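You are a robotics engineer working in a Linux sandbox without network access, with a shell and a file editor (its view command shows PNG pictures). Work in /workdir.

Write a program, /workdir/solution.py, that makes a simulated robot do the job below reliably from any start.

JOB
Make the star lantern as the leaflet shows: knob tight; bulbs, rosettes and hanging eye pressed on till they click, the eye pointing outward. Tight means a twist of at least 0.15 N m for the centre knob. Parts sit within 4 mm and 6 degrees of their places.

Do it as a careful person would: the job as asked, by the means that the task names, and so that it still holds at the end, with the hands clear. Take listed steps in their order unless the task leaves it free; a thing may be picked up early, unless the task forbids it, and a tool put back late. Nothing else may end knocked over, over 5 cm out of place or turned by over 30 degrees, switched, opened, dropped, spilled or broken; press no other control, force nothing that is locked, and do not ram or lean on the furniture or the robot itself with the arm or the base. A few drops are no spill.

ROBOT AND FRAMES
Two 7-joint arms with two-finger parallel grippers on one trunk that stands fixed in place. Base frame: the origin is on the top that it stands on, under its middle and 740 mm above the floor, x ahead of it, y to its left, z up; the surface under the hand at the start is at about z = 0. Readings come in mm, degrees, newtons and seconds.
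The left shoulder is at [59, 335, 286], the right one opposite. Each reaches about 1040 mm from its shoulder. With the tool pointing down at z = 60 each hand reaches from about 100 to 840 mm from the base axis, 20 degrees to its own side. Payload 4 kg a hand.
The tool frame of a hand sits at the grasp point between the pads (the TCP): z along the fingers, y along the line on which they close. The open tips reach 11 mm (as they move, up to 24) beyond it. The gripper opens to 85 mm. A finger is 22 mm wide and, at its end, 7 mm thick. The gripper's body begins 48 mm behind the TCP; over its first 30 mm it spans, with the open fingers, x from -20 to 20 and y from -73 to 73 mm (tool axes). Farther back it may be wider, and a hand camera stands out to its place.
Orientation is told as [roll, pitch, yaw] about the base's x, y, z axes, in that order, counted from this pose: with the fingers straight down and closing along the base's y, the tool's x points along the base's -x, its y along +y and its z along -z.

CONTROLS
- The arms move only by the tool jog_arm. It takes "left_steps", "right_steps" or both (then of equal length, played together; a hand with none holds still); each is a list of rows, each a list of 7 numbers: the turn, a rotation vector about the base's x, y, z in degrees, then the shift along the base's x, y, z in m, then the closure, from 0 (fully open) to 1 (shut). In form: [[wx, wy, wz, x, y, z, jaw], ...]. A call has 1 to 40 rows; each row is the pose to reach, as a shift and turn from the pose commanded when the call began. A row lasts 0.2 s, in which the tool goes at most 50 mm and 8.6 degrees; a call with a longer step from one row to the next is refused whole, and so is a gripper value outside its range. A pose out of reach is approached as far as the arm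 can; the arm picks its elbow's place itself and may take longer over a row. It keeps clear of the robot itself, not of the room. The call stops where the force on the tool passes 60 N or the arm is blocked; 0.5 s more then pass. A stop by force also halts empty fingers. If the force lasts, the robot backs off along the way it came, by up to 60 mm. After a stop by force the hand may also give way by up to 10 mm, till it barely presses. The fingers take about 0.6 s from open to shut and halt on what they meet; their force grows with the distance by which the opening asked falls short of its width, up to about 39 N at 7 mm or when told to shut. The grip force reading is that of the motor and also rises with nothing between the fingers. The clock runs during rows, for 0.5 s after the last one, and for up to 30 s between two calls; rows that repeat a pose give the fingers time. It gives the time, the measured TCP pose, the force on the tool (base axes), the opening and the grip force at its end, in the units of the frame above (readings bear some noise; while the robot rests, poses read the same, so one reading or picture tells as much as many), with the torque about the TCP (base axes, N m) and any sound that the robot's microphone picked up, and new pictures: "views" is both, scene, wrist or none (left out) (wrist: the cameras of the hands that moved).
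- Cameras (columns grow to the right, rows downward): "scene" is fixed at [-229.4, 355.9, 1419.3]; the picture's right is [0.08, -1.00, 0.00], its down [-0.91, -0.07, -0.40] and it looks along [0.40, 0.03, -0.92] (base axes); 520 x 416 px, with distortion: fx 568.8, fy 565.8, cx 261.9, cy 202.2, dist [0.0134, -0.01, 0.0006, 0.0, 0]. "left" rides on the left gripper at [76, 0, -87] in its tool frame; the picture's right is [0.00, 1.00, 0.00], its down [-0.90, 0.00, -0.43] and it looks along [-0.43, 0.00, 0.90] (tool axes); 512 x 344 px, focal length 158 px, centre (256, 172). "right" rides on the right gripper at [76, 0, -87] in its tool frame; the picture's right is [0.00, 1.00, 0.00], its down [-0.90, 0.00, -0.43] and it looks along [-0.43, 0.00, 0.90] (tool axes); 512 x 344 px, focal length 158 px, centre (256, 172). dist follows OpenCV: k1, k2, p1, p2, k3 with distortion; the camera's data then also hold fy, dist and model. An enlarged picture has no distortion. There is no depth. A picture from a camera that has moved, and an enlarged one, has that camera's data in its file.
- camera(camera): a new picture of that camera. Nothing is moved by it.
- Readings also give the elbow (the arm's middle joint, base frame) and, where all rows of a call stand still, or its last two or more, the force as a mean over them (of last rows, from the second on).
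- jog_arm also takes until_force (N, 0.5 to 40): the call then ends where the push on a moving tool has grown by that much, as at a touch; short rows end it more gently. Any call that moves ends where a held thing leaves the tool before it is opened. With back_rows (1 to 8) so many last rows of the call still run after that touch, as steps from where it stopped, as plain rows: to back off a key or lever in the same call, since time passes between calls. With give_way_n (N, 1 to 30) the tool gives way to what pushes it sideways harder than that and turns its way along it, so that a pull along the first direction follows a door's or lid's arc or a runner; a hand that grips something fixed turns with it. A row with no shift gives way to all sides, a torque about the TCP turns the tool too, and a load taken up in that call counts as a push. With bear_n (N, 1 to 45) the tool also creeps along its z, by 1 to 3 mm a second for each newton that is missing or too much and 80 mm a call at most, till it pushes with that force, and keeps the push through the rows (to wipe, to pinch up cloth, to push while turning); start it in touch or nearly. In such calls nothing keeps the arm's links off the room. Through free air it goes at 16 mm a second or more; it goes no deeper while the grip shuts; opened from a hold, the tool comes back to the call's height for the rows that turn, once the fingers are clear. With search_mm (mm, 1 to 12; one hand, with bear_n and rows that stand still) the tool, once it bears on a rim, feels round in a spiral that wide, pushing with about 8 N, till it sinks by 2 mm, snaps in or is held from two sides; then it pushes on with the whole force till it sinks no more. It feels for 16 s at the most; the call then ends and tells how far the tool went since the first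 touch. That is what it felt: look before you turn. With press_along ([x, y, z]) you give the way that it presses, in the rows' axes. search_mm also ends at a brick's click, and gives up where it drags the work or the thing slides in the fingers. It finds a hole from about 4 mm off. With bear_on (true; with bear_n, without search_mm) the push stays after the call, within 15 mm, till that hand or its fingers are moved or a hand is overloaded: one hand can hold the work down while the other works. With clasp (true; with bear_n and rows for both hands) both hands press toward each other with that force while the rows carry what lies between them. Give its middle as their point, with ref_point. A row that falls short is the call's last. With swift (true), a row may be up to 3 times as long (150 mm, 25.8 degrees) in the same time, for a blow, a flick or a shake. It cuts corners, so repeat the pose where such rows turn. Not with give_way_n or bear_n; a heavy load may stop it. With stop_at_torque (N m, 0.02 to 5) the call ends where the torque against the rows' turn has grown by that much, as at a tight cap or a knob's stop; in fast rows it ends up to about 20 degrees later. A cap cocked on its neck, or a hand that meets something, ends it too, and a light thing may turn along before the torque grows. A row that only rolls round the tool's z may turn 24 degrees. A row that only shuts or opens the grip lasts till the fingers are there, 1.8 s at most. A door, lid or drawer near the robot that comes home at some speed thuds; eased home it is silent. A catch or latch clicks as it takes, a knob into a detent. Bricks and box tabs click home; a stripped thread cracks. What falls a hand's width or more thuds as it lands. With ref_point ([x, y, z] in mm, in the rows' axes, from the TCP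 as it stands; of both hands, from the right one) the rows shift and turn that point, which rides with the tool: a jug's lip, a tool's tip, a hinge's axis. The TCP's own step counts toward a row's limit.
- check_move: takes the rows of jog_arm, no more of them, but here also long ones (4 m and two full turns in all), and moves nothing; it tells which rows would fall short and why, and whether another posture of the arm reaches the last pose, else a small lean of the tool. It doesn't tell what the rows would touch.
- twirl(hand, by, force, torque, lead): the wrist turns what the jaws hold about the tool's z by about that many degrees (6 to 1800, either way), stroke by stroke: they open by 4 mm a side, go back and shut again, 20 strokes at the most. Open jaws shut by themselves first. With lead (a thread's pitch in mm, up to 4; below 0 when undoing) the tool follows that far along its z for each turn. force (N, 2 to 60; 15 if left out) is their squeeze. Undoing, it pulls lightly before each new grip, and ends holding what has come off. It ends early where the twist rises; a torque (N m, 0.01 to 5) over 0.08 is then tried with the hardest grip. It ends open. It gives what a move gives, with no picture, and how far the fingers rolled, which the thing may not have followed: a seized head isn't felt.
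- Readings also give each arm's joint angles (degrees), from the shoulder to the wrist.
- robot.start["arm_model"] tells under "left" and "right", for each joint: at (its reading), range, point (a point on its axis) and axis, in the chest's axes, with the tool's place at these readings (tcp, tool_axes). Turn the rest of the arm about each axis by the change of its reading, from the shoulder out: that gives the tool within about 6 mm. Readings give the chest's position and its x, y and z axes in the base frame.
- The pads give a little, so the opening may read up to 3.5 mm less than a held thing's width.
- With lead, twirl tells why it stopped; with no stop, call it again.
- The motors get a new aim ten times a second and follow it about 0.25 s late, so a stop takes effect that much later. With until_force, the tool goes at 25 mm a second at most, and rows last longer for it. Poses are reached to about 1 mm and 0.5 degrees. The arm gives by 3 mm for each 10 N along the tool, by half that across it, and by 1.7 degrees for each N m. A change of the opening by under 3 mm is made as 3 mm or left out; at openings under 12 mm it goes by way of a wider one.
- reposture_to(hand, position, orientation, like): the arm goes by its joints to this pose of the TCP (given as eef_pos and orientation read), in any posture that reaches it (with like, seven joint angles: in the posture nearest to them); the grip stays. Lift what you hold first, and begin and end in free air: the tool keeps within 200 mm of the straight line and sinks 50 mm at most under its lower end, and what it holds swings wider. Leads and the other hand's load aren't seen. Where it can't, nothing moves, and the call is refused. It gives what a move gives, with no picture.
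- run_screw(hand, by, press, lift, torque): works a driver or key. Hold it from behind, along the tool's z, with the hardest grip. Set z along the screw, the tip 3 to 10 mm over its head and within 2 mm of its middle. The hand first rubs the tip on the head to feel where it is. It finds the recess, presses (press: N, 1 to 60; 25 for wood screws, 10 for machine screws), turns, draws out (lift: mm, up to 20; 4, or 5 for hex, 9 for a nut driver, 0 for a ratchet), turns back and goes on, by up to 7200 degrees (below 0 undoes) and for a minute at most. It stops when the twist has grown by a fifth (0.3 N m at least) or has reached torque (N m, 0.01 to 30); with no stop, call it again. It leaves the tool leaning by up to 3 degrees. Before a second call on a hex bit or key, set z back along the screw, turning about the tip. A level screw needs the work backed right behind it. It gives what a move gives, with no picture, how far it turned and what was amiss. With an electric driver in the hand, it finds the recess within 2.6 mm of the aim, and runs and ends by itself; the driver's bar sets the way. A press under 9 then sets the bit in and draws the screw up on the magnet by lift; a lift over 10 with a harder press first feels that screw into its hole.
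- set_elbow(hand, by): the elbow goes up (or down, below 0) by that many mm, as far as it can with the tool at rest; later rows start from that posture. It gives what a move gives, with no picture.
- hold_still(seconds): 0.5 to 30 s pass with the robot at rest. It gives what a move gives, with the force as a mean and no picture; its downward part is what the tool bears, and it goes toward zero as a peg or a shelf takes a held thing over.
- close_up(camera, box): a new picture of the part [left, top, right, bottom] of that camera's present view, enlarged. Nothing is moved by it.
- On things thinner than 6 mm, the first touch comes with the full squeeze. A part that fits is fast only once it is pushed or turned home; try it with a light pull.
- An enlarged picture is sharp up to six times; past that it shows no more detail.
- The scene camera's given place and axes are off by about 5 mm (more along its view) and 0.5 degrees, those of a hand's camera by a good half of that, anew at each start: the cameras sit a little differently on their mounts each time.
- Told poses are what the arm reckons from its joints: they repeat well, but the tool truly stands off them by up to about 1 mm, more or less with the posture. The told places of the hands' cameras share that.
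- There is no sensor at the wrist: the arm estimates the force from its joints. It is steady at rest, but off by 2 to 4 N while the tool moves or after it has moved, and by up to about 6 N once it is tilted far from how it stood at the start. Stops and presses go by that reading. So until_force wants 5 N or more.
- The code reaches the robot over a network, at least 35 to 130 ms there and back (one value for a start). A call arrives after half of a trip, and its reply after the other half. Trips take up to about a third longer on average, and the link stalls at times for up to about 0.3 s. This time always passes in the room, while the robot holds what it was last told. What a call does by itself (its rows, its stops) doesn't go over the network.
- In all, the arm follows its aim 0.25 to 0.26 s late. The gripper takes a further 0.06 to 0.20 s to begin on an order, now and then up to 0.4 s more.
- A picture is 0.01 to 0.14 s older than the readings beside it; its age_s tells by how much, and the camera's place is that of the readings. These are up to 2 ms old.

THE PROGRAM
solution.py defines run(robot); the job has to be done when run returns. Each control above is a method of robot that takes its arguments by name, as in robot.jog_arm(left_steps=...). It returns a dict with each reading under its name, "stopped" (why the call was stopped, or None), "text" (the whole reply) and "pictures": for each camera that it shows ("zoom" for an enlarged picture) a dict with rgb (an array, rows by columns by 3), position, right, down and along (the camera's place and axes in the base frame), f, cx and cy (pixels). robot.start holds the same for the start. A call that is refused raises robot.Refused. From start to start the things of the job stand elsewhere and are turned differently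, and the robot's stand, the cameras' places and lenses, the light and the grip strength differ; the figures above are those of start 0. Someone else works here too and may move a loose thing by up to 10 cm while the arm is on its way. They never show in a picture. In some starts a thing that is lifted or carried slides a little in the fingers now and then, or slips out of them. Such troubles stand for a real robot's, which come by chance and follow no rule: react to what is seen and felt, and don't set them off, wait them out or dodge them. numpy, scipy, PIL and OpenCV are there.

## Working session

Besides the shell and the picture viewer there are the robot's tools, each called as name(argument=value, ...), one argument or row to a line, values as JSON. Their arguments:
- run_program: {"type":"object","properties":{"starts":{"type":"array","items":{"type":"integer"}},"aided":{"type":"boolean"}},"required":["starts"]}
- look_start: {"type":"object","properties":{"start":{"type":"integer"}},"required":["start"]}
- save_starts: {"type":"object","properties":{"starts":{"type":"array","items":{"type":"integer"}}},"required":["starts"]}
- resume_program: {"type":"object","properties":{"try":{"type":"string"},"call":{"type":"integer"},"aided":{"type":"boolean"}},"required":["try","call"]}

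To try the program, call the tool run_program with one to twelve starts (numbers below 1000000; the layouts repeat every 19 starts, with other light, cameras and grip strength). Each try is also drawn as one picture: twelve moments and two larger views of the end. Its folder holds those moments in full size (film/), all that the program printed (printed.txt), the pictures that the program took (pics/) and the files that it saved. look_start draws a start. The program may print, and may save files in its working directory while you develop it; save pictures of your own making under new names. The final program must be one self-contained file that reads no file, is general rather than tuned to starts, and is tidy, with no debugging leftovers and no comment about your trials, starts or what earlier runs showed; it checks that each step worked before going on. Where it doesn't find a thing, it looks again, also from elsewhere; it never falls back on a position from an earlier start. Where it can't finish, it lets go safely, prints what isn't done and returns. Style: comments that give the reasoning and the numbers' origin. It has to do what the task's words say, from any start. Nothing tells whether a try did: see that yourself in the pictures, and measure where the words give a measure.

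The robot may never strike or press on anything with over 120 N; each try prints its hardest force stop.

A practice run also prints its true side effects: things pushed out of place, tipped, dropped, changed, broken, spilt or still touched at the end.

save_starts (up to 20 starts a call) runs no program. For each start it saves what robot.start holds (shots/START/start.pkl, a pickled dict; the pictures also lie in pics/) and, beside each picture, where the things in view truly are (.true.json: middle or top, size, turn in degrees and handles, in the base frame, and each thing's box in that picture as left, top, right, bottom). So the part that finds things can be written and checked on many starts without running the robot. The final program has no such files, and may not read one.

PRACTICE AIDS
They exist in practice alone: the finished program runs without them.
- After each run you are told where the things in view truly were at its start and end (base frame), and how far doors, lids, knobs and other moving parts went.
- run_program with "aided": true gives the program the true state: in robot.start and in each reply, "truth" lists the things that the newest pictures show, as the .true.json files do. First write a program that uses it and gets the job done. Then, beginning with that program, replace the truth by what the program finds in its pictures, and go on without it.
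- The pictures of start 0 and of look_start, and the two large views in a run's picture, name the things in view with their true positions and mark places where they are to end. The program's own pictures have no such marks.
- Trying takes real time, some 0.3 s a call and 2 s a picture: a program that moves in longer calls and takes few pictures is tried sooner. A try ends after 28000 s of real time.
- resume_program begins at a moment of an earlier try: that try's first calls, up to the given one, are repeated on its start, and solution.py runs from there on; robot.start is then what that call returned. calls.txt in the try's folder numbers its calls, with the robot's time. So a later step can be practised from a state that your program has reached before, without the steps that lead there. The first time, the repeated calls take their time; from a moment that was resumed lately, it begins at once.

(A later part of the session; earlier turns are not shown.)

```bash
cd /workdir; cat src/d_view.py src/e_hand.py
```

```text
# ---------------------------------------------------------------------------------------------
# Pictures
# ---------------------------------------------------------------------------------------------

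# In the plane (log red/green, log blue/green) each colour lies on a ray from the origin; shade
# leaves it in place and gloss moves it inward. Each entry is the ray's range of angles and the
# least and the greatest distance, once the table's blue has been balanced to TABLE_TINT.
TINTS = {
    "red": (-20, 12, 0.16, 9),
    "pink": (10, 50, 0.2, 9),
    "purple": (50, 95, 0.3, 9),
    "blue": (95, 152, 0.33, 9),
    "glossy blue": (95, 126, 0.17, 9),
    "table": (115, 192, 0.0, 0.42),
    "green": (197, 235, 0.12, 9),
    "wood": (250, 320, 0.14, 9),
    "gold": (250, 289, 0.3, 9),
    "yellow": (262, 286, 0.45, 9),
}
TABLE_TINT = np.array([0.835, 1.0, 1.145])


class View:
    """A picture with its camera. `eye` is the camera's pose (x right, y down, z along)."""

    def __init__(self, picture, mount, gains, hidden=()):
        self.told = np.eye(4)
        axes = np.array([picture["right"], picture["down"], picture["along"]], float).T
        self.told[:3, :3] = Rotation.from_matrix(axes).as_matrix()
        self.told[:3, 3] = picture["position"]
        self.eye = self.told @ mount
        self.inward = inverse(self.eye)
        self.f = float(picture["f"])
        # The told centre counts from the picture's corner, array indices from a pixel's middle.
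        self.centre = np.array([picture["cx"], picture["cy"]], float) - 0.5
        self.rgb = cv2.GaussianBlur(picture["rgb"].astype(np.float32), (0, 0), 0.7) * np.float32(gains)
        self.size = self.rgb.shape[:2]
        self.masks = colour_masks(self.rgb)
        self.blind = self.silhouette(hidden)

    def to_pixels(self, in_camera):
        return self.centre + self.f * in_camera[..., :2] / np.maximum(in_camera[..., 2:], 1.0)

    def project(self, points):
        return self.to_pixels(carry(self.inward, points))

    def at_height(self, pixels, z):
        """The points at height z that these pixels show."""
        flat = (np.asarray(pixels, float) - self.centre) / self.f
        rays = np.concatenate([flat, np.ones_like(flat[..., :1])], -1) @ self.eye[:3, :3].T
        return self.eye[:3, 3] + rays * (z - self.eye[2, 3]) / np.minimum(rays[..., 2:], -1e-3)

    def paint(self, canvas, points, value):
        """Fills the outline of the convex body with these corners."""
        points = in_front(self.inward, points)
        if len(points):
            fill_hull(canvas, self.project(points), value)

    def silhouette(self, bodies):
        canvas = np.zeros(self.size, np.uint8)
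        for corners in bodies:
            self.paint(canvas, corners, 1)
        return canvas

    def scale(self, point):
        """Pixels for a millimetre at that point."""
        return self.f / max(carry(self.inward, point)[2], 15.0)


def colour_masks(rgb):
    """Where the picture shows each of TINTS, "white", or any "solid" thing rather than the table."""
    logs, value = np.log(rgb + 4), rgb.max(-1)
    redness, blueness = logs[..., 0] - logs[..., 1], logs[..., 2] - logs[..., 1]
    angle, strength = np.degrees(np.arctan2(blueness, redness)), np.hypot(redness, blueness)
    # Deep shadow takes on the colour of the room, so dark places have to show more of their own.
    doubt = 5 / (value + 1)
    masks = {name: ((angle - low) % 360 < high - low) & (strength > least + doubt) & (strength < most)
             for name, (low, high, least, most) in TINTS.items()}
    pale = blueness - redness < 0.11
    masks["white"] = pale & (strength < 0.3) & (value > 35)
    masks["blue"] |= masks.pop("glossy blue")
    masks["table"] &= ~pale & ~masks["blue"]
    masks["solid"] = np.any([found for name, found in masks.items() if name != "table"], 0) | (pale & (value > 35))
    return masks


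def table_gains(view):
    """Factors for red, green and blue that undo the colour cast of a camera that is over the table.

    The commonest colour below it, short of the leaflets, is the table's.
    """
    points = view.at_height(np.moveaxis(np.indices(view.size)[::-1], 0, -1), 0)
    below = (np.linalg.norm(points[..., :2] - view.eye[:2, 3], axis=-1) < 250) & (points[..., 0] < 540)
    colours = view.rgb[below & (view.blind == 0)] + 4
    ratios = np.log(colours / colours[:, 1:2])
    common = np.median(ratios, 0)
    for spread in (0.2, 0.1, 0.05):
        common = np.average(ratios, 0, np.exp(-((ratios - common) ** 2).sum(1) / spread ** 2) + 1e-9)
    return TABLE_TINT / np.exp(common)


def in_front(in_camera, corners):
    """The corners of what is left of a convex body when it is cut off 15 mm before the camera."""
    depth = carry(in_camera, corners)[:, 2] - 15
    ahead = depth > 0
    part = (depth[ahead, None] / (depth[ahead, None] - depth[~ahead]))[..., None]
    cuts = corners[ahead, None] * (1 - part) + corners[~ahead] * part
    return np.vstack([corners[ahead], cuts.reshape(-1, 3)])


def fill_hull(canvas, pixels, value):
    corners = np.clip(np.round(pixels * 8), -2e5, 2e5).astype(np.int32)
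    cv2.fillConvexPoly(canvas, cv2.convexHull(corners), value, shift=3)


def sample(image, pixels):
    """The image at these (column, row) places, an array n x m x 2, interpolated."""
    places = pixels.astype(np.float32)
    return cv2.remap(image, places[..., 0], places[..., 1], cv2.INTER_LINEAR, borderMode=cv2.BORDER_REPLICATE)


def outline(view, shape, in_camera, spacing):
    """Points on the borders that the shape's colours should have in the picture.

    Gives the points (shape's frame), their outward normals (picture) and their colours.
    """
    colours = sorted({colour for colour, _ in shape}, key=str)
    canvas = np.zeros(view.size, np.uint8)
    points, normals, labels = [np.zeros((0, 3))], [np.zeros((0, 2))], [np.zeros(0, int)]
    for colour, corners in shape:
        corners = in_front(in_camera, corners)
        pixels = view.to_pixels(carry(in_camera, corners))
        if len(pixels) == 0 or (pixels.max(0) < 0).any() or (pixels.min(0) > view.size[::-1]).any():
            continue
        label = colours.index(colour) + 1 if colour else 255
        fill_hull(canvas, pixels, label)
        ring = cv2.convexHull(pixels.astype(np.float32), returnPoints=False)[:, 0]
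        after = np.roll(ring, -1)
        sides = pixels[after] - pixels[ring]
        spans = np.maximum(np.linalg.norm(sides, axis=1), 1e-6)
        ends = np.cumsum(spans)
        along = np.arange(spacing / 2, ends[-1], spacing)
        side = np.searchsorted(ends, along)
        part = 1 - (ends[side] - along) / spans[side]
        # Equal steps in the picture are unequal ones on an edge that runs into the distance.
        near, far = (carry(in_camera, corners[end[side]])[:, 2] for end in (ring, after))
        part = (part * near / (part * near + (1 - part) * far))[:, None]
        points.append(corners[ring[side]] * (1 - part) + corners[after[side]] * part)
        normals.append(sides[side][:, ::-1] * [1, -1] / spans[side, None])
        labels.append(np.full(len(side), label))
    points, normals, labels = np.vstack(points), np.vstack(normals), np.concatenate(labels)
    canvas[view.blind > 0] = 255
    pixels = view.to_pixels(carry(in_camera, points))
    keep = (labels < 255) & (pixels > 5).all(1) & (pixels < np.array(view.size[::-1]) - 6).all(1)
    points, normals, labels, pixels = points[keep], normals[keep], labels[keep], pixels[keep]
    solid = colours.index("solid") + 1 if "solid" in colours else -1
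    for step in (-2.0, 2.5, 4.0):
        column, row = np.round(pixels + step * normals).astype(int).T
        there = canvas[row, column]
        borders = (there == 0) | ((there != labels) & (there != 255) & (labels != solid))
        keep = there == labels if step < 0 else borders
        points, normals, labels, pixels = points[keep], normals[keep], labels[keep], pixels[keep]
    return points, normals, np.array(colours, object)[labels - 1]


def find_edges(view, pixels, normals, colours, reach):
    """How far along each normal its colour really ends (NaN where it doesn't within reach)."""
    steps = np.arange(-reach - 5, reach + 6, dtype=float)
    lines = pixels[:, None] + steps[None, :, None] * normals[:, None]
    inside = np.zeros(lines.shape[:2], np.float32)
    for colour in set(colours):
        inside[colours == colour] = sample(view.masks[colour].astype(np.float32), lines[colours == colour])
    drop = ndimage.correlate1d(inside, np.array([1, 1, 1, 0, -1, -1, -1]) / 3.0, axis=1, mode="nearest")
    drop[sample(view.blind.astype(np.float32), lines) > 0] = 0
    score = np.where(np.abs(steps) <= reach, drop - 0.25 * np.abs(steps) / reach, -1)
    rows, best = np.arange(len(pixels)), score.argmax(1)
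    # The mask's border depends on its thresholds; the steepest change of colour near it doesn't.
    fine = np.arange(-3.0, 3.01, 0.5)
    lines = pixels[:, None] + (steps[best, None] + fine)[..., None] * normals[:, None]
    profile = sample(view.rgb, lines)
    slope = np.linalg.norm(profile[:, 4:] - profile[:, :-4], axis=2) / np.sqrt(
        profile[:, 2:-2].sum(2) + 20)
    weight = np.maximum(slope - 0.75 * slope.max(1, keepdims=True), 0) + 1e-9
    offsets = steps[best] + (weight * fine[2:-2]).sum(1) / weight.sum(1)
    return np.where(drop[rows, best] > 0.6, offsets, np.nan)


def fit_outlines(views, shape, placing, spread, reaches):
    """Finds the numbers x for which the shape's outline lies best on the pictures' edges.

    placing(x) lists the shape's pose in each camera; x = 0 is the first guess and `spread` says
    how far off each number may be. Edges are sought within each of `reaches` (mm) in turn.
    Also gives the share of the outline that then lies on an edge.
    """
    spread = np.asarray(spread, float)
    x = np.zeros(len(spread))
    share = 0.0
    for reach in reaches:
        matches, total = [], 0
        for view, in_camera in zip(views, placing(x)):
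            points, normals, colours = outline(view, shape, in_camera, 3.0)
            total += len(points)
            if len(points) == 0:
                matches.append((points, normals, np.zeros(0), np.zeros(0)))
                continue
            seen = carry(in_camera, points)
            pixels, scale = view.to_pixels(seen), view.f / np.median(seen[:, 2])
            window = int(np.clip(reach * scale, 3, 70))
            offsets = find_edges(view, pixels, normals, colours, window)
            found = np.isfinite(offsets)
            goal = ((pixels * normals).sum(1) + offsets)[found]
            matches.append((points[found], normals[found], goal, np.full(found.sum(), max(window / 5, 0.8))))
        slack = np.concatenate([match[3] for match in matches])
        if len(slack) < 12:
            return x, 0.0

        def misfit(trial):
            return np.concatenate([
                (view.to_pixels(carry(in_camera, points)) * normals).sum(1) - goal
                for view, in_camera, (points, normals, goal, _) in zip(views, placing(trial), matches)])

        for _ in range(4):
            error = misfit(x)
            slopes = np.stack([(misfit(x + step) - error) / 0.01 for step in np.eye(len(x)) * 0.01], 1)
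            # Neighbouring points err together, so each counts as if it were 3 pixels unsure.
            weight = 1 / (1 + (error / slack) ** 2) ** 2 / 3.0 ** 2
            normal = slopes.T @ (slopes * weight[:, None]) + np.diag(spread ** -2)
            x = x - np.linalg.solve(normal, slopes.T @ (weight * error) + x / spread ** 2)
        share = float((np.abs(misfit(x)) < 4 * slack).sum()) / total
    return x, share


def fit_pose(view, shape, guess, pivot, spread, reaches):
    """The shape's pose and the share of its outline that fits.

    `spread` is for shifts along and turns about the axes of the pose `pivot`.
    """
    before, after = view.inward @ pivot, inverse(pivot) @ guess
    x, share = fit_outlines([view], shape, lambda x: [before @ nudge(x) @ after], spread, reaches)
    return pivot @ nudge(x) @ after, share


def match(view, shape, guesses, radius):
    """The guess whose silhouette best covers its colours when slid by up to `radius` mm.

    Gives it, so slid along the table, and a score that is 1 for a full cover with bare table all
    round. Coarse, but unlike a fit it needs no close first guess.
    """
    corners = np.vstack(bodies_of(shape))
    scale = view.scale(carry(guesses[0], corners.mean(0)))
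    # Some 70 pixels across the shape are enough to tell its heading.
    shrink = min(1.0, 70 / (np.ptp(corners, axis=0).max() * scale))
    reach = max(2, round(radius * scale * shrink))
    colours = sorted({colour for colour, _ in shape})
    seen = np.array([view.project(carry(guess, corners)) for guess in guesses])
    seen = (np.clip(seen, -1000, 1500) + 0.5) * shrink - 0.5
    origin = np.floor(seen.min((0, 1))) - 5
    width, height = (seen.max((0, 1)) + 7 - origin).astype(int)

    def window(mask):
        """What the fingers hide or the picture cuts off counts half."""
        image = cv2.resize(np.where(view.blind, np.float32(0.5), mask), None, fx=shrink, fy=shrink,
                           interpolation=cv2.INTER_AREA)
        return cv2.warpAffine(image, np.column_stack([np.eye(2), reach - origin]),
                              (width + 2 * reach, height + 2 * reach), borderValue=0.5)

    images = [window(~view.masks["table"]), *(window(view.masks[colour]) for colour in colours)]
    ends = np.cumsum([len(body) for _, body in shape])
    best, best_score = guesses[0], -1.0
    for guess, pixels in zip(guesses, seen):
        canvas = np.zeros((height, width), np.uint8)
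        for (colour, _), body in zip(shape, np.split(pixels - origin, ends)):
            fill_hull(canvas, body, colours.index(colour) + 1)
        # Colours bleed by a pixel, so the rim that has to be bare begins beyond that.
        rim = (cv2.dilate(canvas, np.ones((9, 9))) > 0) & (cv2.dilate(canvas, np.ones((3, 3))) == 0)
        areas = [(rim, -1.0), *((canvas == k + 1, 1 / len(colours)) for k in range(len(colours)))]
        scores = sum(cv2.matchTemplate(image, area.astype(np.float32), cv2.TM_CCORR) * (weight / max(area.sum(), 1))
                     for image, (area, weight) in zip(images, areas))
        _, score, _, place = cv2.minMaxLoc(scores)
        if score > best_score:
            middle = carry(guess, corners.mean(0))
            there = view.at_height(view.project(middle) + (np.array(place) - reach) / shrink, middle[2])
            best, best_score = shift(*(there - middle)) @ guess, score
    return best, best_score



# ---------------------------------------------------------------------------------------------
# The hands
# ---------------------------------------------------------------------------------------------

# The tool with its fingers straight down at yaw 0.
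DOWN = np.diag([-1.0, 1.0, -1.0, 1.0])
FULL_OPENING = 85.0
# At this lean of the tool its camera looks straight down.
CAMERA_LEAN = 25.0
# How far the elbow may be swung from upright, about the line from shoulder to wrist.
SWIVELS = np.array([0.0, 20.0, -20.0, 40.0, -40.0])


def spin(axis, radians):
    """The matrices that turn by these angles about the y (1) or z (2) axis."""
    vectors = np.ravel(radians)[:, None] * np.eye(3)[axis]
    return Rotation.from_rotvec(vectors).as_matrix().reshape(*np.shape(radians), 3, 3)


def roll_bend_roll(turns, least):
    """The angles about z, y and z again that make up these rotation matrices.

    Bending the other way gives the same turn; the way that keeps angle number `least` small is taken.
    """
    angles = np.degrees(np.stack([np.arctan2(turns[..., 1, 2], turns[..., 0, 2]),
                                  np.arccos(np.clip(turns[..., 2, 2], -1, 1)),
                                  np.arctan2(turns[..., 2, 1], -turns[..., 2, 0])], -1))
    return np.where(np.abs(angles[..., least, None]) > 90, wrap(angles * [1, -1, 1] + [180, 0, 180]), angles)


def tool_at(position, yaw, lean=0.0):
    """A tool pose. The camera is on the side opposite to `yaw`; lean > 0 tips that side up."""
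    return shift(*position) @ turn(z=yaw) @ turn(y=lean) @ DOWN


def straight(start, goal, step, swing):
    """Poses from start to goal, at most `step` mm and `swing` degrees apart."""
    way, spin = goal[:3, 3] - start[:3, 3], rotation_vector(goal @ inverse(start))
    count = max(1, math.ceil(length(way) / step), math.ceil(length(spin) / swing))
    poses = []
    for part in np.arange(1, count + 1) / count:
        pose = turn(*spin * part) @ start
        pose[:3, 3] = start[:3, 3] + way * part
        poses.append(pose)
    return poses


class Hand:
    def __init__(self, robot, side):
        self.robot, self.side = robot, side
        self.jaw = 0.0
        self.mount = np.eye(4)
        self.parked = False
        self.shunned = []
        self.clicked = False
        self.note(robot.start)
        self.aim, self.trust = self.pose, 3
        self.lens = robot.start["pictures"][side]
        first = View(self.lens, self.mount, np.ones(3), self.fingers())
        self.camera, self.gains = inverse(self.pose) @ first.told, table_gains(first)
        model = robot.start["arm_model"][side]
        points, axes = np.array(model["point"]), np.array(model["axis"])
        self.shoulder = points[1] + robot.start["chest position"]
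        links = np.diff([points[1], points[3], points[5], model["tcp"]], axis=0)
        self.upper, self.fore, self.wrist = np.linalg.norm(links, axis=1)
        self.limits = np.array(model["range"])[:, 1]
        # The two arms count their rolling joints in opposite senses.
        self.senses = np.ones(7)
        self.senses[::2] = np.sign(dot(axes[::2], np.vstack([[0, 0, 1], links])))

    def note(self, reply):
        self.reply = reply
        self.clicked |= "heard: snap" in reply["text"]
        self.pose = shift(*reply[self.side + "_eef_pos"])
        angles = Rotation.from_euler("xyz", reply[self.side + "_orientation"], degrees=True)
        self.pose[:3, :3] = angles.as_matrix() @ DOWN[:3, :3]
        self.force = np.array(reply[self.side + "_force"], float)
        self.width = float(reply[self.side + "_gripper_width"])
        self.joints = np.array(reply[self.side + "_joint angles"], float)
        return reply

    def rows(self, poses):
        return [[*map(float, rotation_vector(pose @ inverse(self.aim))),
                 *map(float, (pose[:3, 3] - self.aim[:3, 3]) / 1000), self.jaw] for pose in poses]

    def resync(self):
        self.aim, self.trust = self.pose, 0

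    def play(self, poses, **options):
        """Runs through the poses, one a row."""
        for first in range(0, len(poses), 40):
            batch = poses[first:first + 40]
            reply = self.note(self.robot.jog_arm(**{self.side + "_steps": self.rows(batch)}, **options))
            self.aim = batch[-1]
            if reply["stopped"] or "bear_n" in options:
                self.resync()
                return reply
        # The tool stops some 0.3 mm off its aim, by chance. Correcting each such error would double
        # it, so the aim is only drawn toward the readings by an average over the last few.
        off = inverse(self.aim) @ self.pose
        error = np.concatenate([off[:3, 3], rotation_vector(off)])
        if np.abs(error).max() > 2.5:
            self.resync()
        else:
            self.aim = self.aim @ nudge(error / min(self.trust + 1.5, 7))
            self.trust += 1
        return reply

    def move(self, *goals, step=40.0, swing=8.0, rest=0, **options):
        poses, start = [], self.aim
        for goal in goals:
            poses += straight(start, goal, step, swing)
            start = goal
        return self.play(poses + [start] * rest, **options)

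    def set_opening(self, width):
        """The fingers follow during the next move."""
        self.jaw = float(np.clip(1 - width / FULL_OPENING, 0, 1))

    def open_to(self, width):
        self.set_opening(width)
        return self.play([self.aim])

    def press(self, force, rows=4, **options):
        """Pushes straight down, however the tool leans."""
        return self.play([self.aim] * rows, bear_n=force, press_along=[0, 0, -1], **options)

    def station(self, bearing, distance, twist, height=290.0):
        """A pose from which the camera looks straight down; the angles count outward."""
        outward = math.copysign(1, self.shoulder[1])
        x, y, _ = self.shoulder + carry(turn(z=bearing * outward), [distance, 0, 0])
        return tool_at((x, y, height), (bearing + twist) * outward + 180, CAMERA_LEAN)

    def pose_at(self, joints):
        """The tool's pose for these joint angles, to about a centimetre."""
        pose = shift(*self.shoulder)
        for k, link in enumerate((self.upper, self.fore, self.wrist)):
            roll, bend = (joints * self.senses)[2 * k:2 * k + 2]
            pose = pose @ turn(z=roll) @ turn(y=bend) @ shift(z=link)
        return pose @ turn(z=joints[6] * self.senses[6] + 180)

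    def postures(self, poses):
        """Joint angles for each of the poses and SWIVELS (last index but one), and their strains.

        A strain is 0 for an easy posture, 1 and over for one that the arm can't be trusted to reach.
        """
        poses = poses[..., None, :, :]
        line = poses[..., :3, 3] - self.wrist * poses[..., :3, 2] - self.shoulder
        span = np.linalg.norm(line, axis=-1)
        elbow = np.arccos(np.clip((span ** 2 - self.upper ** 2 - self.fore ** 2) / (2 * self.upper * self.fore), -1, 1))
        raised = np.arctan2(self.fore * np.sin(elbow), self.upper + self.fore * np.cos(elbow))
        upper_arm = (spin(2, np.arctan2(line[..., 1], line[..., 0])) @ spin(1, np.arccos(line[..., 2] / span))
                     @ spin(2, np.radians(SWIVELS)) @ spin(1, -raised))
        wrist = np.swapaxes(upper_arm @ spin(1, elbow), -1, -2) @ (poses[..., :3, :3] * [-1, -1, 1])
        joints = np.insert(np.concatenate([roll_bend_roll(upper_arm, 2), roll_bend_roll(wrist, 0)], -1),
                           3, np.degrees(elbow), -1)
        near_limit = (1 - (self.limits - np.abs(joints) - 5) / 20).max(-1)
        stretched = (span + 60 - self.upper - self.fore) / 50
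        # An upright elbow and a last joint near its middle make for short ways between poses.
        awkward = (SWIVELS / 100) ** 2 + np.abs(joints[..., 6]) / 1500
        return joints * self.senses, np.maximum(np.maximum(near_limit, stretched), 0) + awkward

    def strain(self, poses):
        return self.postures(poses)[1].min(-1)

    def swing_to(self, goal, joints):
        """Goes to the pose by the joints, which unlike rows can't wind the arm against its stops."""
        angles = Rotation.from_matrix(goal[:3, :3] @ DOWN[:3, :3]).as_euler("xyz", degrees=True)
        reply = self.note(self.robot.reposture_to(hand=self.side, position=goal[:3, 3].tolist(),
                                                  orientation=angles.tolist(), like=joints.tolist()))
        self.aim, self.trust = (self.pose, 0) if reply["stopped"] else (goal, 3)
        return reply

    def fingers(self):
        return [carry(self.pose, body) for body in finger_bodies(self.width)]

    def look(self, point=None, span=None, hidden=()):
        """A picture; with a point, enlarged so that `span` mm round it fill its height."""
        height, width = self.lens["rgb"].shape[:2]
        if point is None:
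            picture = self.robot.camera(camera=self.side)["pictures"][self.side]
        else:
            seen = carry(inverse(self.pose @ self.camera @ self.mount), point)
            scale = self.lens["f"] / max(seen[2], 1.0)
            box = np.array([width, height]) / np.clip(height / (span * scale), 1.05, 6.0)
            middle = np.array([self.lens["cx"], self.lens["cy"]]) + seen[:2] * scale
            corner = np.clip(middle - box / 2, 0, [width, height] - box)
            edges = [int(v) for v in (*corner, *(corner + box))]
            picture = self.robot.close_up(camera=self.side, box=edges)["pictures"]["zoom"]
        return View(picture, self.mount, self.gains, [*hidden, *self.fingers()])
```

```bash
cd /workdir; cat src/f_table.py src/g_parts.py src/h_plan.py
```

```text
# ---------------------------------------------------------------------------------------------
# The map of the table
# ---------------------------------------------------------------------------------------------

class Table:
    """How high things stand on the table, on a grid whose first index runs along x."""

    CELL = 2.0
    CORNER = np.array([-100.0, -1000.0])
    # Heights are rounded up to these: fine where the lantern's layers lie, coarse above.
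    LEVELS = np.array([8, 17, 21, 24, 30, 50, 75, 100, 125, 150, 180, 210, 240, 270, 900.0])
    # No loose part is higher than PART, and other small things stay under LOW. The highest things
    # on the table are the leaflets, tent cards whose fronts rise by SLOPE.
    PART, LOW, TALL, WALL, SLOPE = 24, 50, 270, 900, 1.82

    def __init__(self):
        cells = np.moveaxis(np.indices((550, 1050)), 0, -1)
        self.points = np.dstack([self.CORNER + cells * self.CELL, np.zeros(cells.shape[:2])])
        self.bare = np.zeros(cells.shape[:2], bool)
        self.foreign = np.zeros_like(self.bare)
        self.tall = np.zeros(self.bare.shape)
        self.distances = None
        self.stack([])

    def cell(self, points):
        cells = np.round((np.asarray(points)[..., :2] - self.CORNER) / self.CELL).astype(int)
        return tuple(np.moveaxis(np.clip(cells, 0, np.array(self.bare.shape) - 1), -1, 0))

    def disc(self, point, radius):
        return np.hypot(self.points[..., 0] - point[0], self.points[..., 1] - point[1]) < radius

    def distance_to(self, cells):
        return cv2.distanceTransform((~cells).astype(np.uint8), cv2.DIST_L2, 5).clip(0, 1000) * self.CELL

    def flatten(self, view, steepest):
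        """Each cell's pixel, and whether it is in sight within that angle from straight down."""
        in_camera = carry(view.inward, self.points)
        pixels = view.to_pixels(in_camera)
        blind = cv2.dilate(view.blind, np.ones((13, 13), np.uint8))
        return pixels, (self.disc(view.eye[:3, 3], view.eye[2, 3] * math.tan(math.radians(steepest)))
                        & (in_camera[..., 2] > 20) & (sample(blind, pixels) == 0)
                        & (pixels > 0).all(-1) & (pixels < np.array(view.size[::-1]) - 1).all(-1))

    def draw(self, views, frame, parts, posts):
        """Makes the map from views of all sides: a cell is bare if any of them shows the table there."""
        bare = self.disc(frame[:3, 3], 180)
        for view in views:
            pixels, seen = self.flatten(view, 62)
            bare |= seen & (sample(view.masks["table"].astype(np.uint8), pixels) > 0)
        patches, _ = ndimage.label(ndimage.binary_opening(ndimage.binary_closing(bare)))
        self.bare = patches == patches[self.cell(frame[:3, 3])]
        rows, columns = (np.flatnonzero(self.bare.sum(axis) > 50) for axis in (1, 0))
        top = np.zeros_like(bare)
        top[rows[0] + 3:rows[-1] - 3, columns[0] + 3:columns[-1] - 3] = True
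        self.foreign = ~self.bare
        for point, size in parts:
            self.foreign &= ~self.disc(point, size / 2 + 12)
        # What a disc of 45 mm fits into is no small thing, and may be tall and overhang by 20 mm.
        inside = self.distance_to(self.distance_to(~(top & self.foreign)) > 45)
        self.tall = np.where((inside < 65) | (self.distance_to(top) > 70), self.TALL, 0.0)
        self.slope_leaflet(inside < 45, frame)
        self.tall[rows[-1]:] = self.WALL
        for point in posts:
            self.tall[self.disc(point, 54)] = self.WALL

    def slope_leaflet(self, large, frame):
        """The large thing behind the frame is the leaflet; the hands need the room over its foot."""
        x, y = self.points[:, 0, 0], self.points[0, :, 1]
        fronts = x[(large & (x[:, None] > frame[0, 3])).argmax(0)]
        level = np.abs(fronts - np.median(fronts[np.abs(y - frame[1, 3]) < 100])) < 20
        level &= (np.abs(y - frame[1, 3]) < 300) & (fronts > frame[0, 3])
        if level.sum() * self.CELL > 250:
            behind = x[:, None] - np.polyval(np.polyfit(y[level], fronts[level], 1), y)
            leaflet = ndimage.binary_dilation(level, iterations=35) & (behind > -30)
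            self.tall[leaflet] = np.minimum(self.tall, self.SLOPE * np.maximum(behind + 3, 0))[leaflet]

    def renew(self, view, frame, ignored):
        """A view from close above replaces what was known; the bodies in `ignored` count as table."""
        pixels, seen = self.flatten(view, 40)
        margin = 2 * round(4 * view.f / view.eye[2, 3]) + 1
        skipped = cv2.dilate(view.silhouette(ignored), np.ones((margin, margin), np.uint8))
        self.bare[seen] = sample((~view.masks["solid"]).astype(np.uint8) | skipped, pixels)[seen] > 0
        self.bare |= self.disc(frame[:3, 3], 150)
        # The wooden things, frame and rack, are no higher than the parts.
        self.foreign &= self.distance_to(seen & (sample(view.masks["wood"].astype(np.uint8), pixels) > 0)) > 10

    def stack(self, bodies):
        """Works out the room round all that is on the map, and round these bodies."""
        heights = np.maximum(self.tall, ~self.bare * np.where(self.foreign, self.LOW, self.PART))
        for corners in bodies:
            footprint = np.zeros(self.bare.shape, np.uint8)
            fill_hull(footprint, ((corners[:, :2] - self.CORNER) / self.CELL)[:, ::-1], 1)
            heights[footprint > 0] = np.maximum(heights[footprint > 0], corners[:, 2].max() - 0.3)
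        self.distances = np.array([self.distance_to(heights > below) for below in (0, *self.LEVELS[:-1])])

    def intrusion(self, poses, balls):
        """0 if all balls have the gap they wish for, 1 if one touches something, more if it is inside."""
        centres = balls[:, :3] @ np.swapaxes(poses[..., :3, :3], -1, -2) + poses[..., None, :3, 3]
        beside = np.moveaxis(self.distances[(slice(None), *self.cell(centres))], 0, -1)
        gaps = np.hypot(beside, np.maximum(centres[..., 2:] - self.LEVELS, 0)).min(-1)
        # Only the finger tips are meant to come close to the table top.
        gaps = np.minimum(gaps, np.where(balls[:, 4] > 4, centres[..., 2], np.inf)) - balls[:, 3]
        return np.maximum(1 - gaps / balls[:, 4], 0).max(-1)

    def free_spots(self, radius):
        """Places 40 mm apart with bare table within that radius."""
        return self.points[::20, ::20][self.distances[0, ::20, ::20] > radius]


# ---------------------------------------------------------------------------------------------
# The parts, and finding them in a picture
# ---------------------------------------------------------------------------------------------

@dataclass
class Pinch:
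    point: tuple  # what the pads close on, from a level pose under the middle of the lying part
    yaw: float    # 0 to close across the part, 90 along it
    width: float  # of the part there
    depth: float  # how far the pads may reach below the point
    behind: bool = False  # the part is wider further along, so the tool mustn't lean over it


@dataclass(eq=False)
class Kind:
    name: str
    shape: list        # in its colours
    lying: np.ndarray  # its pose on the table, from a level pose under its middle
    size: float        # across, on the table
    turns: int         # in how many ways it is the same, turned about its own z
    pinches: list      # it is set in with the first; the others get it out of a tight place
    mouth: float       # how high over its seat it first meets socket, post or peg
    rest: float        # how high over its seat it rests before it is pressed or screwed home
    lean: float = 36   # how far the tool may lean while it is set in

    @property
    def upright(self):
        return self.lying[2, 2] > 0.5

    @property
    def solid(self):
        """The shape as seen against the bare table; only a bulb's two ends need their colours."""
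        return dyed("solid", bodies_of(self.shape)) if self.upright else self.shape

    def middle(self, pose):
        return carry(pose, np.mean([f(np.vstack(bodies_of(self.shape)), 0) for f in (np.min, np.max)], 0))

    def variants(self, pose):
        return np.array([pose @ turn(z=360 * k / self.turns) for k in range(self.turns)])

    def grips(self, pinch):
        """Tool poses in the part's frame. A leaning pad dips a corner, which is put at the pinch's depth."""
        grips = []
        for lean in (0, 20, -20, 35, -35) if self.upright else (0, 20, -20, 35, -35, 55):
            sine, cosine = abs(math.sin(math.radians(lean))), math.cos(math.radians(lean))
            from_side = min(11.0, 0.7 * pinch.depth / max(sine, 1e-6))
            from_tip = (pinch.depth - from_side * sine) / cosine
            on_pad = shift(math.copysign(11 - from_side, -lean), 0, tip_reach(pinch.width) - from_tip)
            grips += [tool_at(pinch.point, pinch.yaw + yaw, lean) @ inverse(on_pad) for yaw in (0, 180)]
        return inverse(self.lying) @ np.array([grip for grip in grips if not pinch.behind or grip[0, 2] > -0.1])


def star_point(colour):
    handle = [Pinch((6, 0, 16), 0, 12, 5.5), Pinch((14.5, 0, 16), 90, 43, 5.5)]
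    return Kind(colour + " point", dyed(colour, POINT), shift(x=-21), 136, 1, handle, 12.9, 0)


YELLOW_POINT, RED_POINT, GREEN_POINT = (star_point(colour) for colour in ("yellow", "red", "green"))
# A bulb lies on its side and has to stand: the tool leans one way to take it, the other to set it in.
BULB = Kind("bulb", dyed("green", STEM) + dyed("white", GLASS), shift(-5, 0, 8.5) @ turn(y=90), 37, 24,
            [Pinch((8.5, 0, 8.5), 0, 16.9, 7), Pinch((-17.5, 0, 7.5), 0, 7.7, 6, behind=True),
             Pinch((0, 0, 8), 90, 36.2, 6.5)], 13.0, 1.2, lean=56)
CENTRE_FLOWER = Kind("flower", dyed("pink", FLOWER), shift(), 75, 10, [Pinch((0, 0, 9.5), 0, 37, 4.2)], 27.0, 0)
# The wrist can only screw the knob on with the tool in line with the post.
CENTRE_KNOB = Kind("knob", dyed("gold", KNOB), shift(), 27, 24, [Pinch((0, 0, 7), 0, 26.9, 4.5)], 14.0, 6.7, lean=5)
WHITE_ROSETTE = Kind("rosette", dyed("white", ROSETTE), shift(), 39, 24, [Pinch((0, 0, 8), 0, 38, 5.7)], 9.1, 1.1)
HANGING_EYE = Kind("eye", dyed("blue", EYE), shift(x=-12), 43, 1,
                   [Pinch((-15, 0, 8), 0, 18.1, 5.8), Pinch((0, 0, 4.5), 90, 42.4, 3.3)], 9.1, 1.1)

# The leaflet's steps: each part with its seat on the frame. The flower shows a notch to the yellow point.
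STEPS = [(kind, turn(z=angle) @ shift(60.8, 0, 7.9)) for kind, angle in
         [(YELLOW_POINT, 0), (RED_POINT, 72), (RED_POINT, -72), (GREEN_POINT, 144), (GREEN_POINT, -144)]]
STEPS += [(BULB, turn(z=angle) @ shift(60.8, 0, 20.8)) for angle in (0, 72, -72, 144, -144)]
STEPS += [(CENTRE_FLOWER, turn(z=18) @ shift(z=16.7)), (CENTRE_KNOB, shift(z=30))]
STEPS += [(WHITE_ROSETTE, turn(z=angle) @ shift(148, 0, 7.9)) for angle in (36, -36, 108, -108, 180)]
STEPS += [(HANGING_EYE, shift(167.2, 0, 7.7))]
KINDS = list(dict.fromkeys(kind for kind, _ in STEPS))


def locate(view, kind, point, radius):
    """The part's pose near that point of the table, whichever way it is turned, and the match's score."""
    headings = np.arange(0, 360 / kind.turns if kind.upright else 360, 15)
    return match(view, kind.solid, [flat_pose(*point[:2], yaw) @ kind.lying for yaw in headings], radius)


def sightings(view, kind):
    """The middles and scores of the picture's patches that have the part's size, shape and colour."""
    lying = moved(kind.lying, kind.shape)
    places = []
    # Gloss breaks up a patch of colour, and a solid patch merges with a neighbour's: try both sorts.
    for colour in dict.fromkeys(colour for colour, _ in [*dyed("solid", [None]), *lying]):
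        bodies = [corners for own, corners in lying if colour in (own, "solid")]
        patches = ndimage.binary_closing(view.masks[colour] & (view.blind == 0)).astype(np.uint8)
        _, labels, stats, middles = cv2.connectedComponentsWithStats(patches)
        for label in np.flatnonzero(stats[1:, cv2.CC_STAT_AREA] >= 8) + 1:
            point = view.at_height(middles[label], 8)
            if length(point[:2] - view.eye[:2, 3]) > 1.5 * view.eye[2, 3]:
                continue
            due = view.silhouette(corners + [*point[:2], 0] for corners in bodies).sum()
            if (0.2 * due < stats[label, cv2.CC_STAT_AREA] < 1.6 * due
                    and any(view.masks[own][labels == label].any() for own in dict(lying))
                    and all(length(point - other) > kind.size / 4 for other in places)):
                places.append(point)
    found = []
    for point in places:
        pose, score = locate(view, kind, point, kind.size / 2.5)
        inside = view.silhouette(bodies_of(moved(pose, kind.shape))) > 0
        # Holes, gilt and gloss leave about half of a part's face in its colour.
        if score > 0.25 and view.masks[kind.shape[-1][0]][inside].sum() > 0.3 * inside.sum():
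            found.append((kind.middle(pose), score))
    return found


# ---------------------------------------------------------------------------------------------
# Choosing hand, grip and way
# ---------------------------------------------------------------------------------------------

# The fingers come down this much wider than a part, and let go of it by as much.
SPREAD = 9.0
# Setting a part down and taking it anew costs as much as a pose halfway to the arm's limits.
RELAY_COST = 1.4


@dataclass
class Plan:
    cost: float
    hand: Hand
    start: np.ndarray  # the part on the table; of a round part, the turn that suits the hand
    pinch: Pinch
    grip: np.ndarray   # the tool in the part's frame
    goal: np.ndarray   # the part on its seat, or on the spot from which it is taken anew
    direct: bool


def lean_of(poses):
    return np.degrees(np.arccos(np.clip(-poses[..., 2, 2], -1, 1)))


def effort(table, hand, poses, balls):
    """The cost of tool poses: 0 if easy and clear, 4 at the limit of the arm or of the room."""
    cost = sum(bad + 3 * bad ** 2 for bad in (hand.strain(poses), table.intrusion(poses, balls)))
    for pose in hand.shunned:
        near = np.linalg.norm(poses[..., :3, 3] - pose[:3, 3], axis=-1) < 80
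        cost = cost + 20 * (near & ((poses[..., :3, :3] * pose[:3, :3]).sum((-1, -2)) > 2.9))
    return cost


def grip_costs(table, hand, poses, grips, width):
    """The cost of each grip (last index) with the part at each of the poses."""
    tools = poses[..., None, :, :] @ grips
    return effort(table, hand, tools, hand_balls(width + SPREAD)) + (lean_of(tools) / 100) ** 2


def spots_for(table, kind, near):
    """Poses in which the part could be laid on the table; the index runs over spots, then headings."""
    spots = table.free_spots(kind.size / 2 + 30)
    # Well out from the robot's posts, and well short of the leaflets.
    spots = spots[(spots[:, 0] > 180) & (spots[:, 0] < 600)]
    spots = spots[np.argsort(np.linalg.norm(spots[:, :2] - near[:2], axis=1))][:120:2]
    turned = np.array([turn(z=yaw) @ kind.lying for yaw in range(0, 360, 30)])
    return np.array([shift(*spot) @ turned for spot in spots]).reshape(-1, len(turned), 4, 4)


def choose_plan(table, hands, kind, pose, seat):
    """The cheapest way to bring the part from its pose to its seat, if need be by way of a free spot."""
    def costs(hand, poses, pinch=kind.pinches[0]):
        return grip_costs(table, hand, poses, kind.grips(pinch), pinch.width)

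    def cheapest(hand, pinch, goals, ending, direct):
        # Other things being equal, the hand that is out keeps working.
        taking = costs(hand, starts, pinch) + 0.15 * hand.parked
        total = taking.min(0) + ending
        best = np.unravel_index(total.argmin(), total.shape)
        return Plan(total[best], hand, starts[taking[:, best[-1]].argmin()], pinch, kind.grips(pinch)[best[-1]],
                    goals[best[:-1]], direct)

    starts, seats = kind.variants(pose) if kind.upright else pose[None], kind.variants(seat)
    lean = lean_of(seats[:, None] @ kind.grips(kind.pinches[0]))
    setting = {hand: costs(hand, seats) + (lean / 110) ** 2 + 99 * (lean > kind.lean) for hand in hands}
    plans = [cheapest(hand, kind.pinches[0], seats, setting[hand], True) for hand in hands]
    spots = spots_for(table, kind, (pose[:3, 3] + seat[:3, 3]) / 2)
    if min(plan.cost for plan in plans) > RELAY_COST and len(spots):
        onward = np.min([(costs(hand, spots) + setting[hand].min(0)).min(-1) for hand in hands], 0)
        if len(starts) > 1:
            # A round part can be taken anew in any turn.
            onward[:] = onward.min(1, keepdims=True)
        onward += RELAY_COST + np.linspace(0, 0.3, len(spots))[:, None]
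        plans += [cheapest(hand, pinch, spots, costs(hand, spots, pinch) + onward[..., None] + 0.6 * number, False)
                  for hand in hands for number, pinch in enumerate(kind.pinches)]
    return min(plans, key=lambda plan: plan.cost)


def viewpoints(hand, point, distance, lean):
    """Tool poses, one every 30 degrees round, with the point in the middle of the camera's picture."""
    tools = [tool_at((0, 0, 0), yaw, lean) for yaw in range(0, 360, 30)]
    return np.array([shift(*point - carry(tool @ hand.camera, [0, 0, distance])) @ tool for tool in tools])
```

```bash
cd /workdir; cat src/i_work.py
```

```text
# ---------------------------------------------------------------------------------------------
# Moving about and keeping track of things
# ---------------------------------------------------------------------------------------------

# Camera stations as bearing, distance and twist from a shoulder. Between them they see round the
# fingers and the robot's posts. The first is out of the other arm's way, and the idle hand waits there.
STATIONS = [(55, 390, 0), (20, 390, 75), (20, 390, -100), (-30, 400, 0)]
CLOSER_STATIONS = [(25, 560, 0), (-10, 520, 60), (-10, 480, -90), (-45, 520, 0), (-45, 360, -90), (30, 330, 90)]


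@dataclass
class Load:
    hand: Hand
    kind: Kind
    pinch: Pinch
    width: float      # the opening as it read when the fingers had closed
    held: np.ndarray  # the part in the tool's frame

    @property
    def lost(self):
        return abs(self.hand.width - self.width) > 3

    @property
    def pose(self):
        return self.hand.pose @ self.held

    @property
    def bodies(self):
        return bodies_of(moved(self.pose, self.kind.shape))


class Workplace:
    """The two hands and what is known of the table, the frame and the loose parts."""

    def __init__(self, robot):
        self.robot = robot
        self.hands = [Hand(robot, "left"), Hand(robot, "right")]
        self.table = Table()
        self.frame = None
        self.mounted = []
        self.loose = {kind: [] for kind in KINDS}
        self.load = None

    def lantern(self):
        """The frame with all that is on it so far."""
        parts = [carry(seat, body) for kind, seat in self.mounted for body in bodies_of(kind.shape)]
        return [("red", TAB), *dyed("solid", WHEEL + STUDS + parts)]

    def restack(self):
        self.table.stack(bodies_of(moved(levelled(self.frame), self.lantern())))

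    def is_mounted(self, kind, point):
        return any(own is kind and length(kind.middle(self.frame @ seat) - point) < 25 for own, seat in self.mounted)

    def check_load(self):
        if self.load and self.load.lost:
            raise Setback("it slipped out of the fingers")

    def check_move(self, reply):
        self.check_load()
        if reply["stopped"]:
            raise Setback("the arm was stopped on its way")

    def swing_over(self, hand, goal, joints):
        """Goes straight up, then by the joints to above the goal, as low as is safely clear of everything."""
        balls = hand_balls(hand.width)
        if self.load and self.load.hand is hand:
            corners = carry(self.load.held, np.vstack(bodies_of(self.load.kind.shape)))
            balls = np.vstack([balls, [(*corner, 0, 10) for corner in corners[::len(corners) // 30 + 1]]])
        # In legs of up to 90 degrees the arm takes the straight way through its joints, which is known.
        legs = math.ceil(np.abs(joints - hand.joints).max() / 90 + 0.01)
        postures = np.linspace(hand.joints, joints, 8 * legs + 1)
        way = np.array([hand.pose_at(posture) for posture in postures])
        way[[0, -1]] = hand.aim, goal
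        way[:, 2, 3] -= np.linspace(hand.aim[2, 3], goal[2, 3], len(way))
        dip = (balls[:, 3] - way[:, 2, :3] @ balls[:, :3].T - way[:, 2, 3:]).max()
        lowest = max(hand.aim[2, 3], goal[2, 3], Table.LOW + 10 + dip)
        way = min((shift(z=lowest + rise) @ way for rise in (0, 40, 80, 130, 180, 240)),
                  key=lambda way: effort(self.table, hand, way, balls).max() + way[0, 2, 3] / 200)
        hand.parked = False
        if way[0, 2, 3] > hand.aim[2, 3] + 2:
            self.check_move(hand.move(way[0], step=30))
        for pose, posture in zip(way[8::8], postures[8::8]):
            self.check_move(hand.swing_to(pose, posture))

    def reach(self, hand, goal, opening):
        postures, strains = hand.postures(goal)
        for joints in postures[strains.argsort()[:3]]:
            try:
                self.swing_over(hand, goal, joints)
            except self.robot.Refused:
                continue
            if opening:
                hand.set_opening(opening)
            self.check_move(hand.move(goal, step=30, rest=1))
            if length(hand.pose[:3, 3] - goal[:3, 3]) < 4:
                return
        hand.shunned.append(goal)
        raise Setback("the arm couldn't reach")

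    def park(self, hand):
        if not hand.parked:
            self.reach(hand, hand.station(*STATIONS[0]), FULL_OPENING)
            hand.parked = True

    def travel(self, hand, goal, opening=None):
        """Brings the hand to the goal, and the other out of its way."""
        for other in self.hands:
            if other is not hand:
                self.park(other)
        self.reach(hand, goal, opening)

    def go_over(self, point, distance, hands, avoid=None):
        """Brings a camera over the point, with another turn than the pose `avoid`. Gives its hand."""
        choices = []
        for hand in hands:
            for lean in (CAMERA_LEAN, 5, 45):
                poses = viewpoints(hand, point, distance, lean)
                cost = effort(self.table, hand, poses, hand_balls(FULL_OPENING))
                # The hand that can reach down there is likely to be the one that takes the part.
                cost += abs(lean - CAMERA_LEAN) / 50 + 0.5 * hand.parked
                cost += 0.7 * min(hand.strain(viewpoints(hand, point, 130, 0)).min(), 1)
                if avoid is not None:
                    cost += 3 * ((poses[:, :3, :3] * avoid[:3, :3]).sum((1, 2)) > 1.5)
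                choices.append((cost.min(), hand, poses[cost.argmin()]))
        _, hand, pose = min(choices, key=lambda choice: choice[0])
        self.travel(hand, pose, None if self.load else FULL_OPENING)
        return hand

    def look_from(self, stations, height):
        """Views from those of the stations that have room for the hand."""
        views = []
        for hand in sorted(self.hands, key=lambda hand: hand.parked):
            for station in stations:
                goal = hand.station(*station, height)
                if effort(self.table, hand, goal, hand_balls(FULL_OPENING)) < 2:
                    self.travel(hand, goal, FULL_OPENING)
                    views.append(hand.look())
        return views

    def first_survey(self):
        """Maps the table from above all that may stand on it."""
        views = self.look_from(STATIONS, 290)
        self.frame, score = max((match(view, dyed("wood", WHEEL), [flat_pose(*view.eye[:2, 3], yaw)
                                                                   for yaw in range(0, 72, 9)], 500)
                                 for view in views), key=lambda found: found[1])
        if score < 0.35:
            raise Setback("the frame isn't in sight")
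        parts = [(point, kind.size) for kind in KINDS for point in self.note_sightings(kind, views)]
        self.table.draw(views, self.frame, parts, [np.zeros(3), *(hand.shoulder for hand in self.hands)])
        self.restack()

    def note_sightings(self, kind, views):
        """Lists the likeliest places of such parts, two more than there are. Gives those without the two."""
        places = []
        for point, _ in sorted((seen for view in views for seen in sightings(view, kind)), key=lambda seen: -seen[1]):
            if not self.is_mounted(kind, point) and all(length(point - other) > kind.size / 2 for other in places):
                places.append(point)
        missing = sum(own is kind for own, _ in STEPS[len(self.mounted):])
        self.loose[kind] = places[:missing + 2]
        return places[:missing]

    def fit_frame(self, hand):
        """Measures the frame from where the hand is; False if it isn't where it was.

        Its height and tilt are fitted too: that takes up the arm's own errors in this posture.
        """
        view = hand.look(hidden=self.load.bodies if self.load else ())
        guess = levelled(self.frame)
        pose, share = fit_pose(view, self.lantern(), guess, guess, (8, 8, 1.5, 0.4, 0.4, 4), (10, 5, 2.5, 1.2, 1))
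        if share > 0.45:
            self.frame = pose
        return share > 0.45

    def find_frame(self, hands, headings=range(-30, 31, 6)):
        """Seeks the frame from above, within reach of someone's push from where it last was."""
        last = None
        for _ in range(3):
            hand = self.go_over(self.frame[:3, 3], 330, hands, last)
            view = hand.look(hidden=self.load.bodies if self.load else ())
            guesses = [levelled(self.frame) @ turn(z=yaw) for yaw in headings]
            self.frame, _ = match(view, self.lantern(), guesses, 140)
            if self.fit_frame(hand):
                self.table.renew(view, self.frame, bodies_of(moved(self.frame, self.lantern())))
                return self.restack()
            last = hand.pose
        raise Setback("the frame isn't in sight")

    def calibrate(self, hand):
        """Finds how the camera sits on the hand: seen from several sides, the frame must stay in one place."""
        line = self.frame[:3, 3] - hand.shoulder * [1, 1, 0]
        point = self.frame[:3, 3] + unit(line) * (np.clip(length(line), 380, 560) - length(line))
        goals = []
        for lean in (45, 0):
            poses = viewpoints(hand, point, 240, lean)
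            poses = poses[effort(self.table, hand, poses, hand_balls(FULL_OPENING)) < 0.35]
            poses = poses[np.argsort(hand.postures(poses)[0][:, 0, 6] * (1 if lean else -1))]
            goals += list(poses[[0, len(poses) // 2, -1]]) if len(poses) > 2 else []
        views = []
        for goal in goals:
            self.travel(hand, goal)
            views.append(hand.look())
        if len(views) > 3:
            frame = levelled(self.frame)
            # The mounts are told to be off by about 3 mm and 0.3 degrees.
            x, share = fit_outlines(
                views, self.lantern(),
                lambda x: [inverse(view.told @ nudge(x[3:])) @ frame @ flat_pose(*x[:3]) for view in views],
                (8, 8, 4, 3, 3, 3, 0.4, 0.4, 0.4), (10, 6, 4, 2, 1, 1))
            if share < 0.45:
                raise Setback("the frame has moved")
            hand.mount, self.frame = nudge(x[3:]), frame @ flat_pose(*x[:3])

    def measure_lying(self, view, kind, guess):
        """The exact pose of a part that lies on the table close to the guess, or None."""
        pivot = shift(*kind.middle(guess))
        pose, share = fit_pose(view, kind.solid, guess, pivot, (6, 6, 0.01, 0.01, 0.01, 10), (7, 4, 2, 1.5))
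        return pose if share > 0.5 else None

    def inspect(self, kind, point):
        """The pose of the part at or, if it has been moved, near that point; None if there is none."""
        last = None
        for _ in range(2):
            hand = self.go_over(point, 260, self.hands, last)
            whole, last = hand.look(), hand.pose
            others = [place for place, _ in sorted(sightings(whole, kind), key=lambda seen: -seen[1])
                      if 15 < length(place - point) < 150 and not self.is_mounted(kind, place)]
            for place in [point, *others[:3]]:
                view = hand.look(place, kind.size + 70)
                guess, score = locate(view, kind, place, 20)
                pose = self.measure_lying(view, kind, guess) if score > 0.55 else None
                if pose is not None:
                    bodies = bodies_of(moved(pose, kind.shape) + moved(self.frame, self.lantern()))
                    self.table.renew(whole, self.frame, bodies)
                    self.restack()
                    return pose
        return None

    def find(self, kind):
        """The pose of a loose part of that kind."""
        for search in range(3):
            if search:
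                self.note_sightings(kind, self.look_from(*[(STATIONS, 290), (CLOSER_STATIONS, 170)][search - 1]))
            while self.loose[kind]:
                place = self.loose[kind].pop(0)
                # What seems to lie in a tall thing is a picture on a leaflet, or a part of the robot.
                pose = self.inspect(kind, place) if self.table.tall[self.table.cell(place)] < 30 else None
                if pose is not None:
                    middle = kind.middle(pose)
                    self.loose[kind] = [middle] + [place for place in self.loose[kind] if length(place - middle) > 15]
                    return pose
        raise Setback("it isn't in sight")
```

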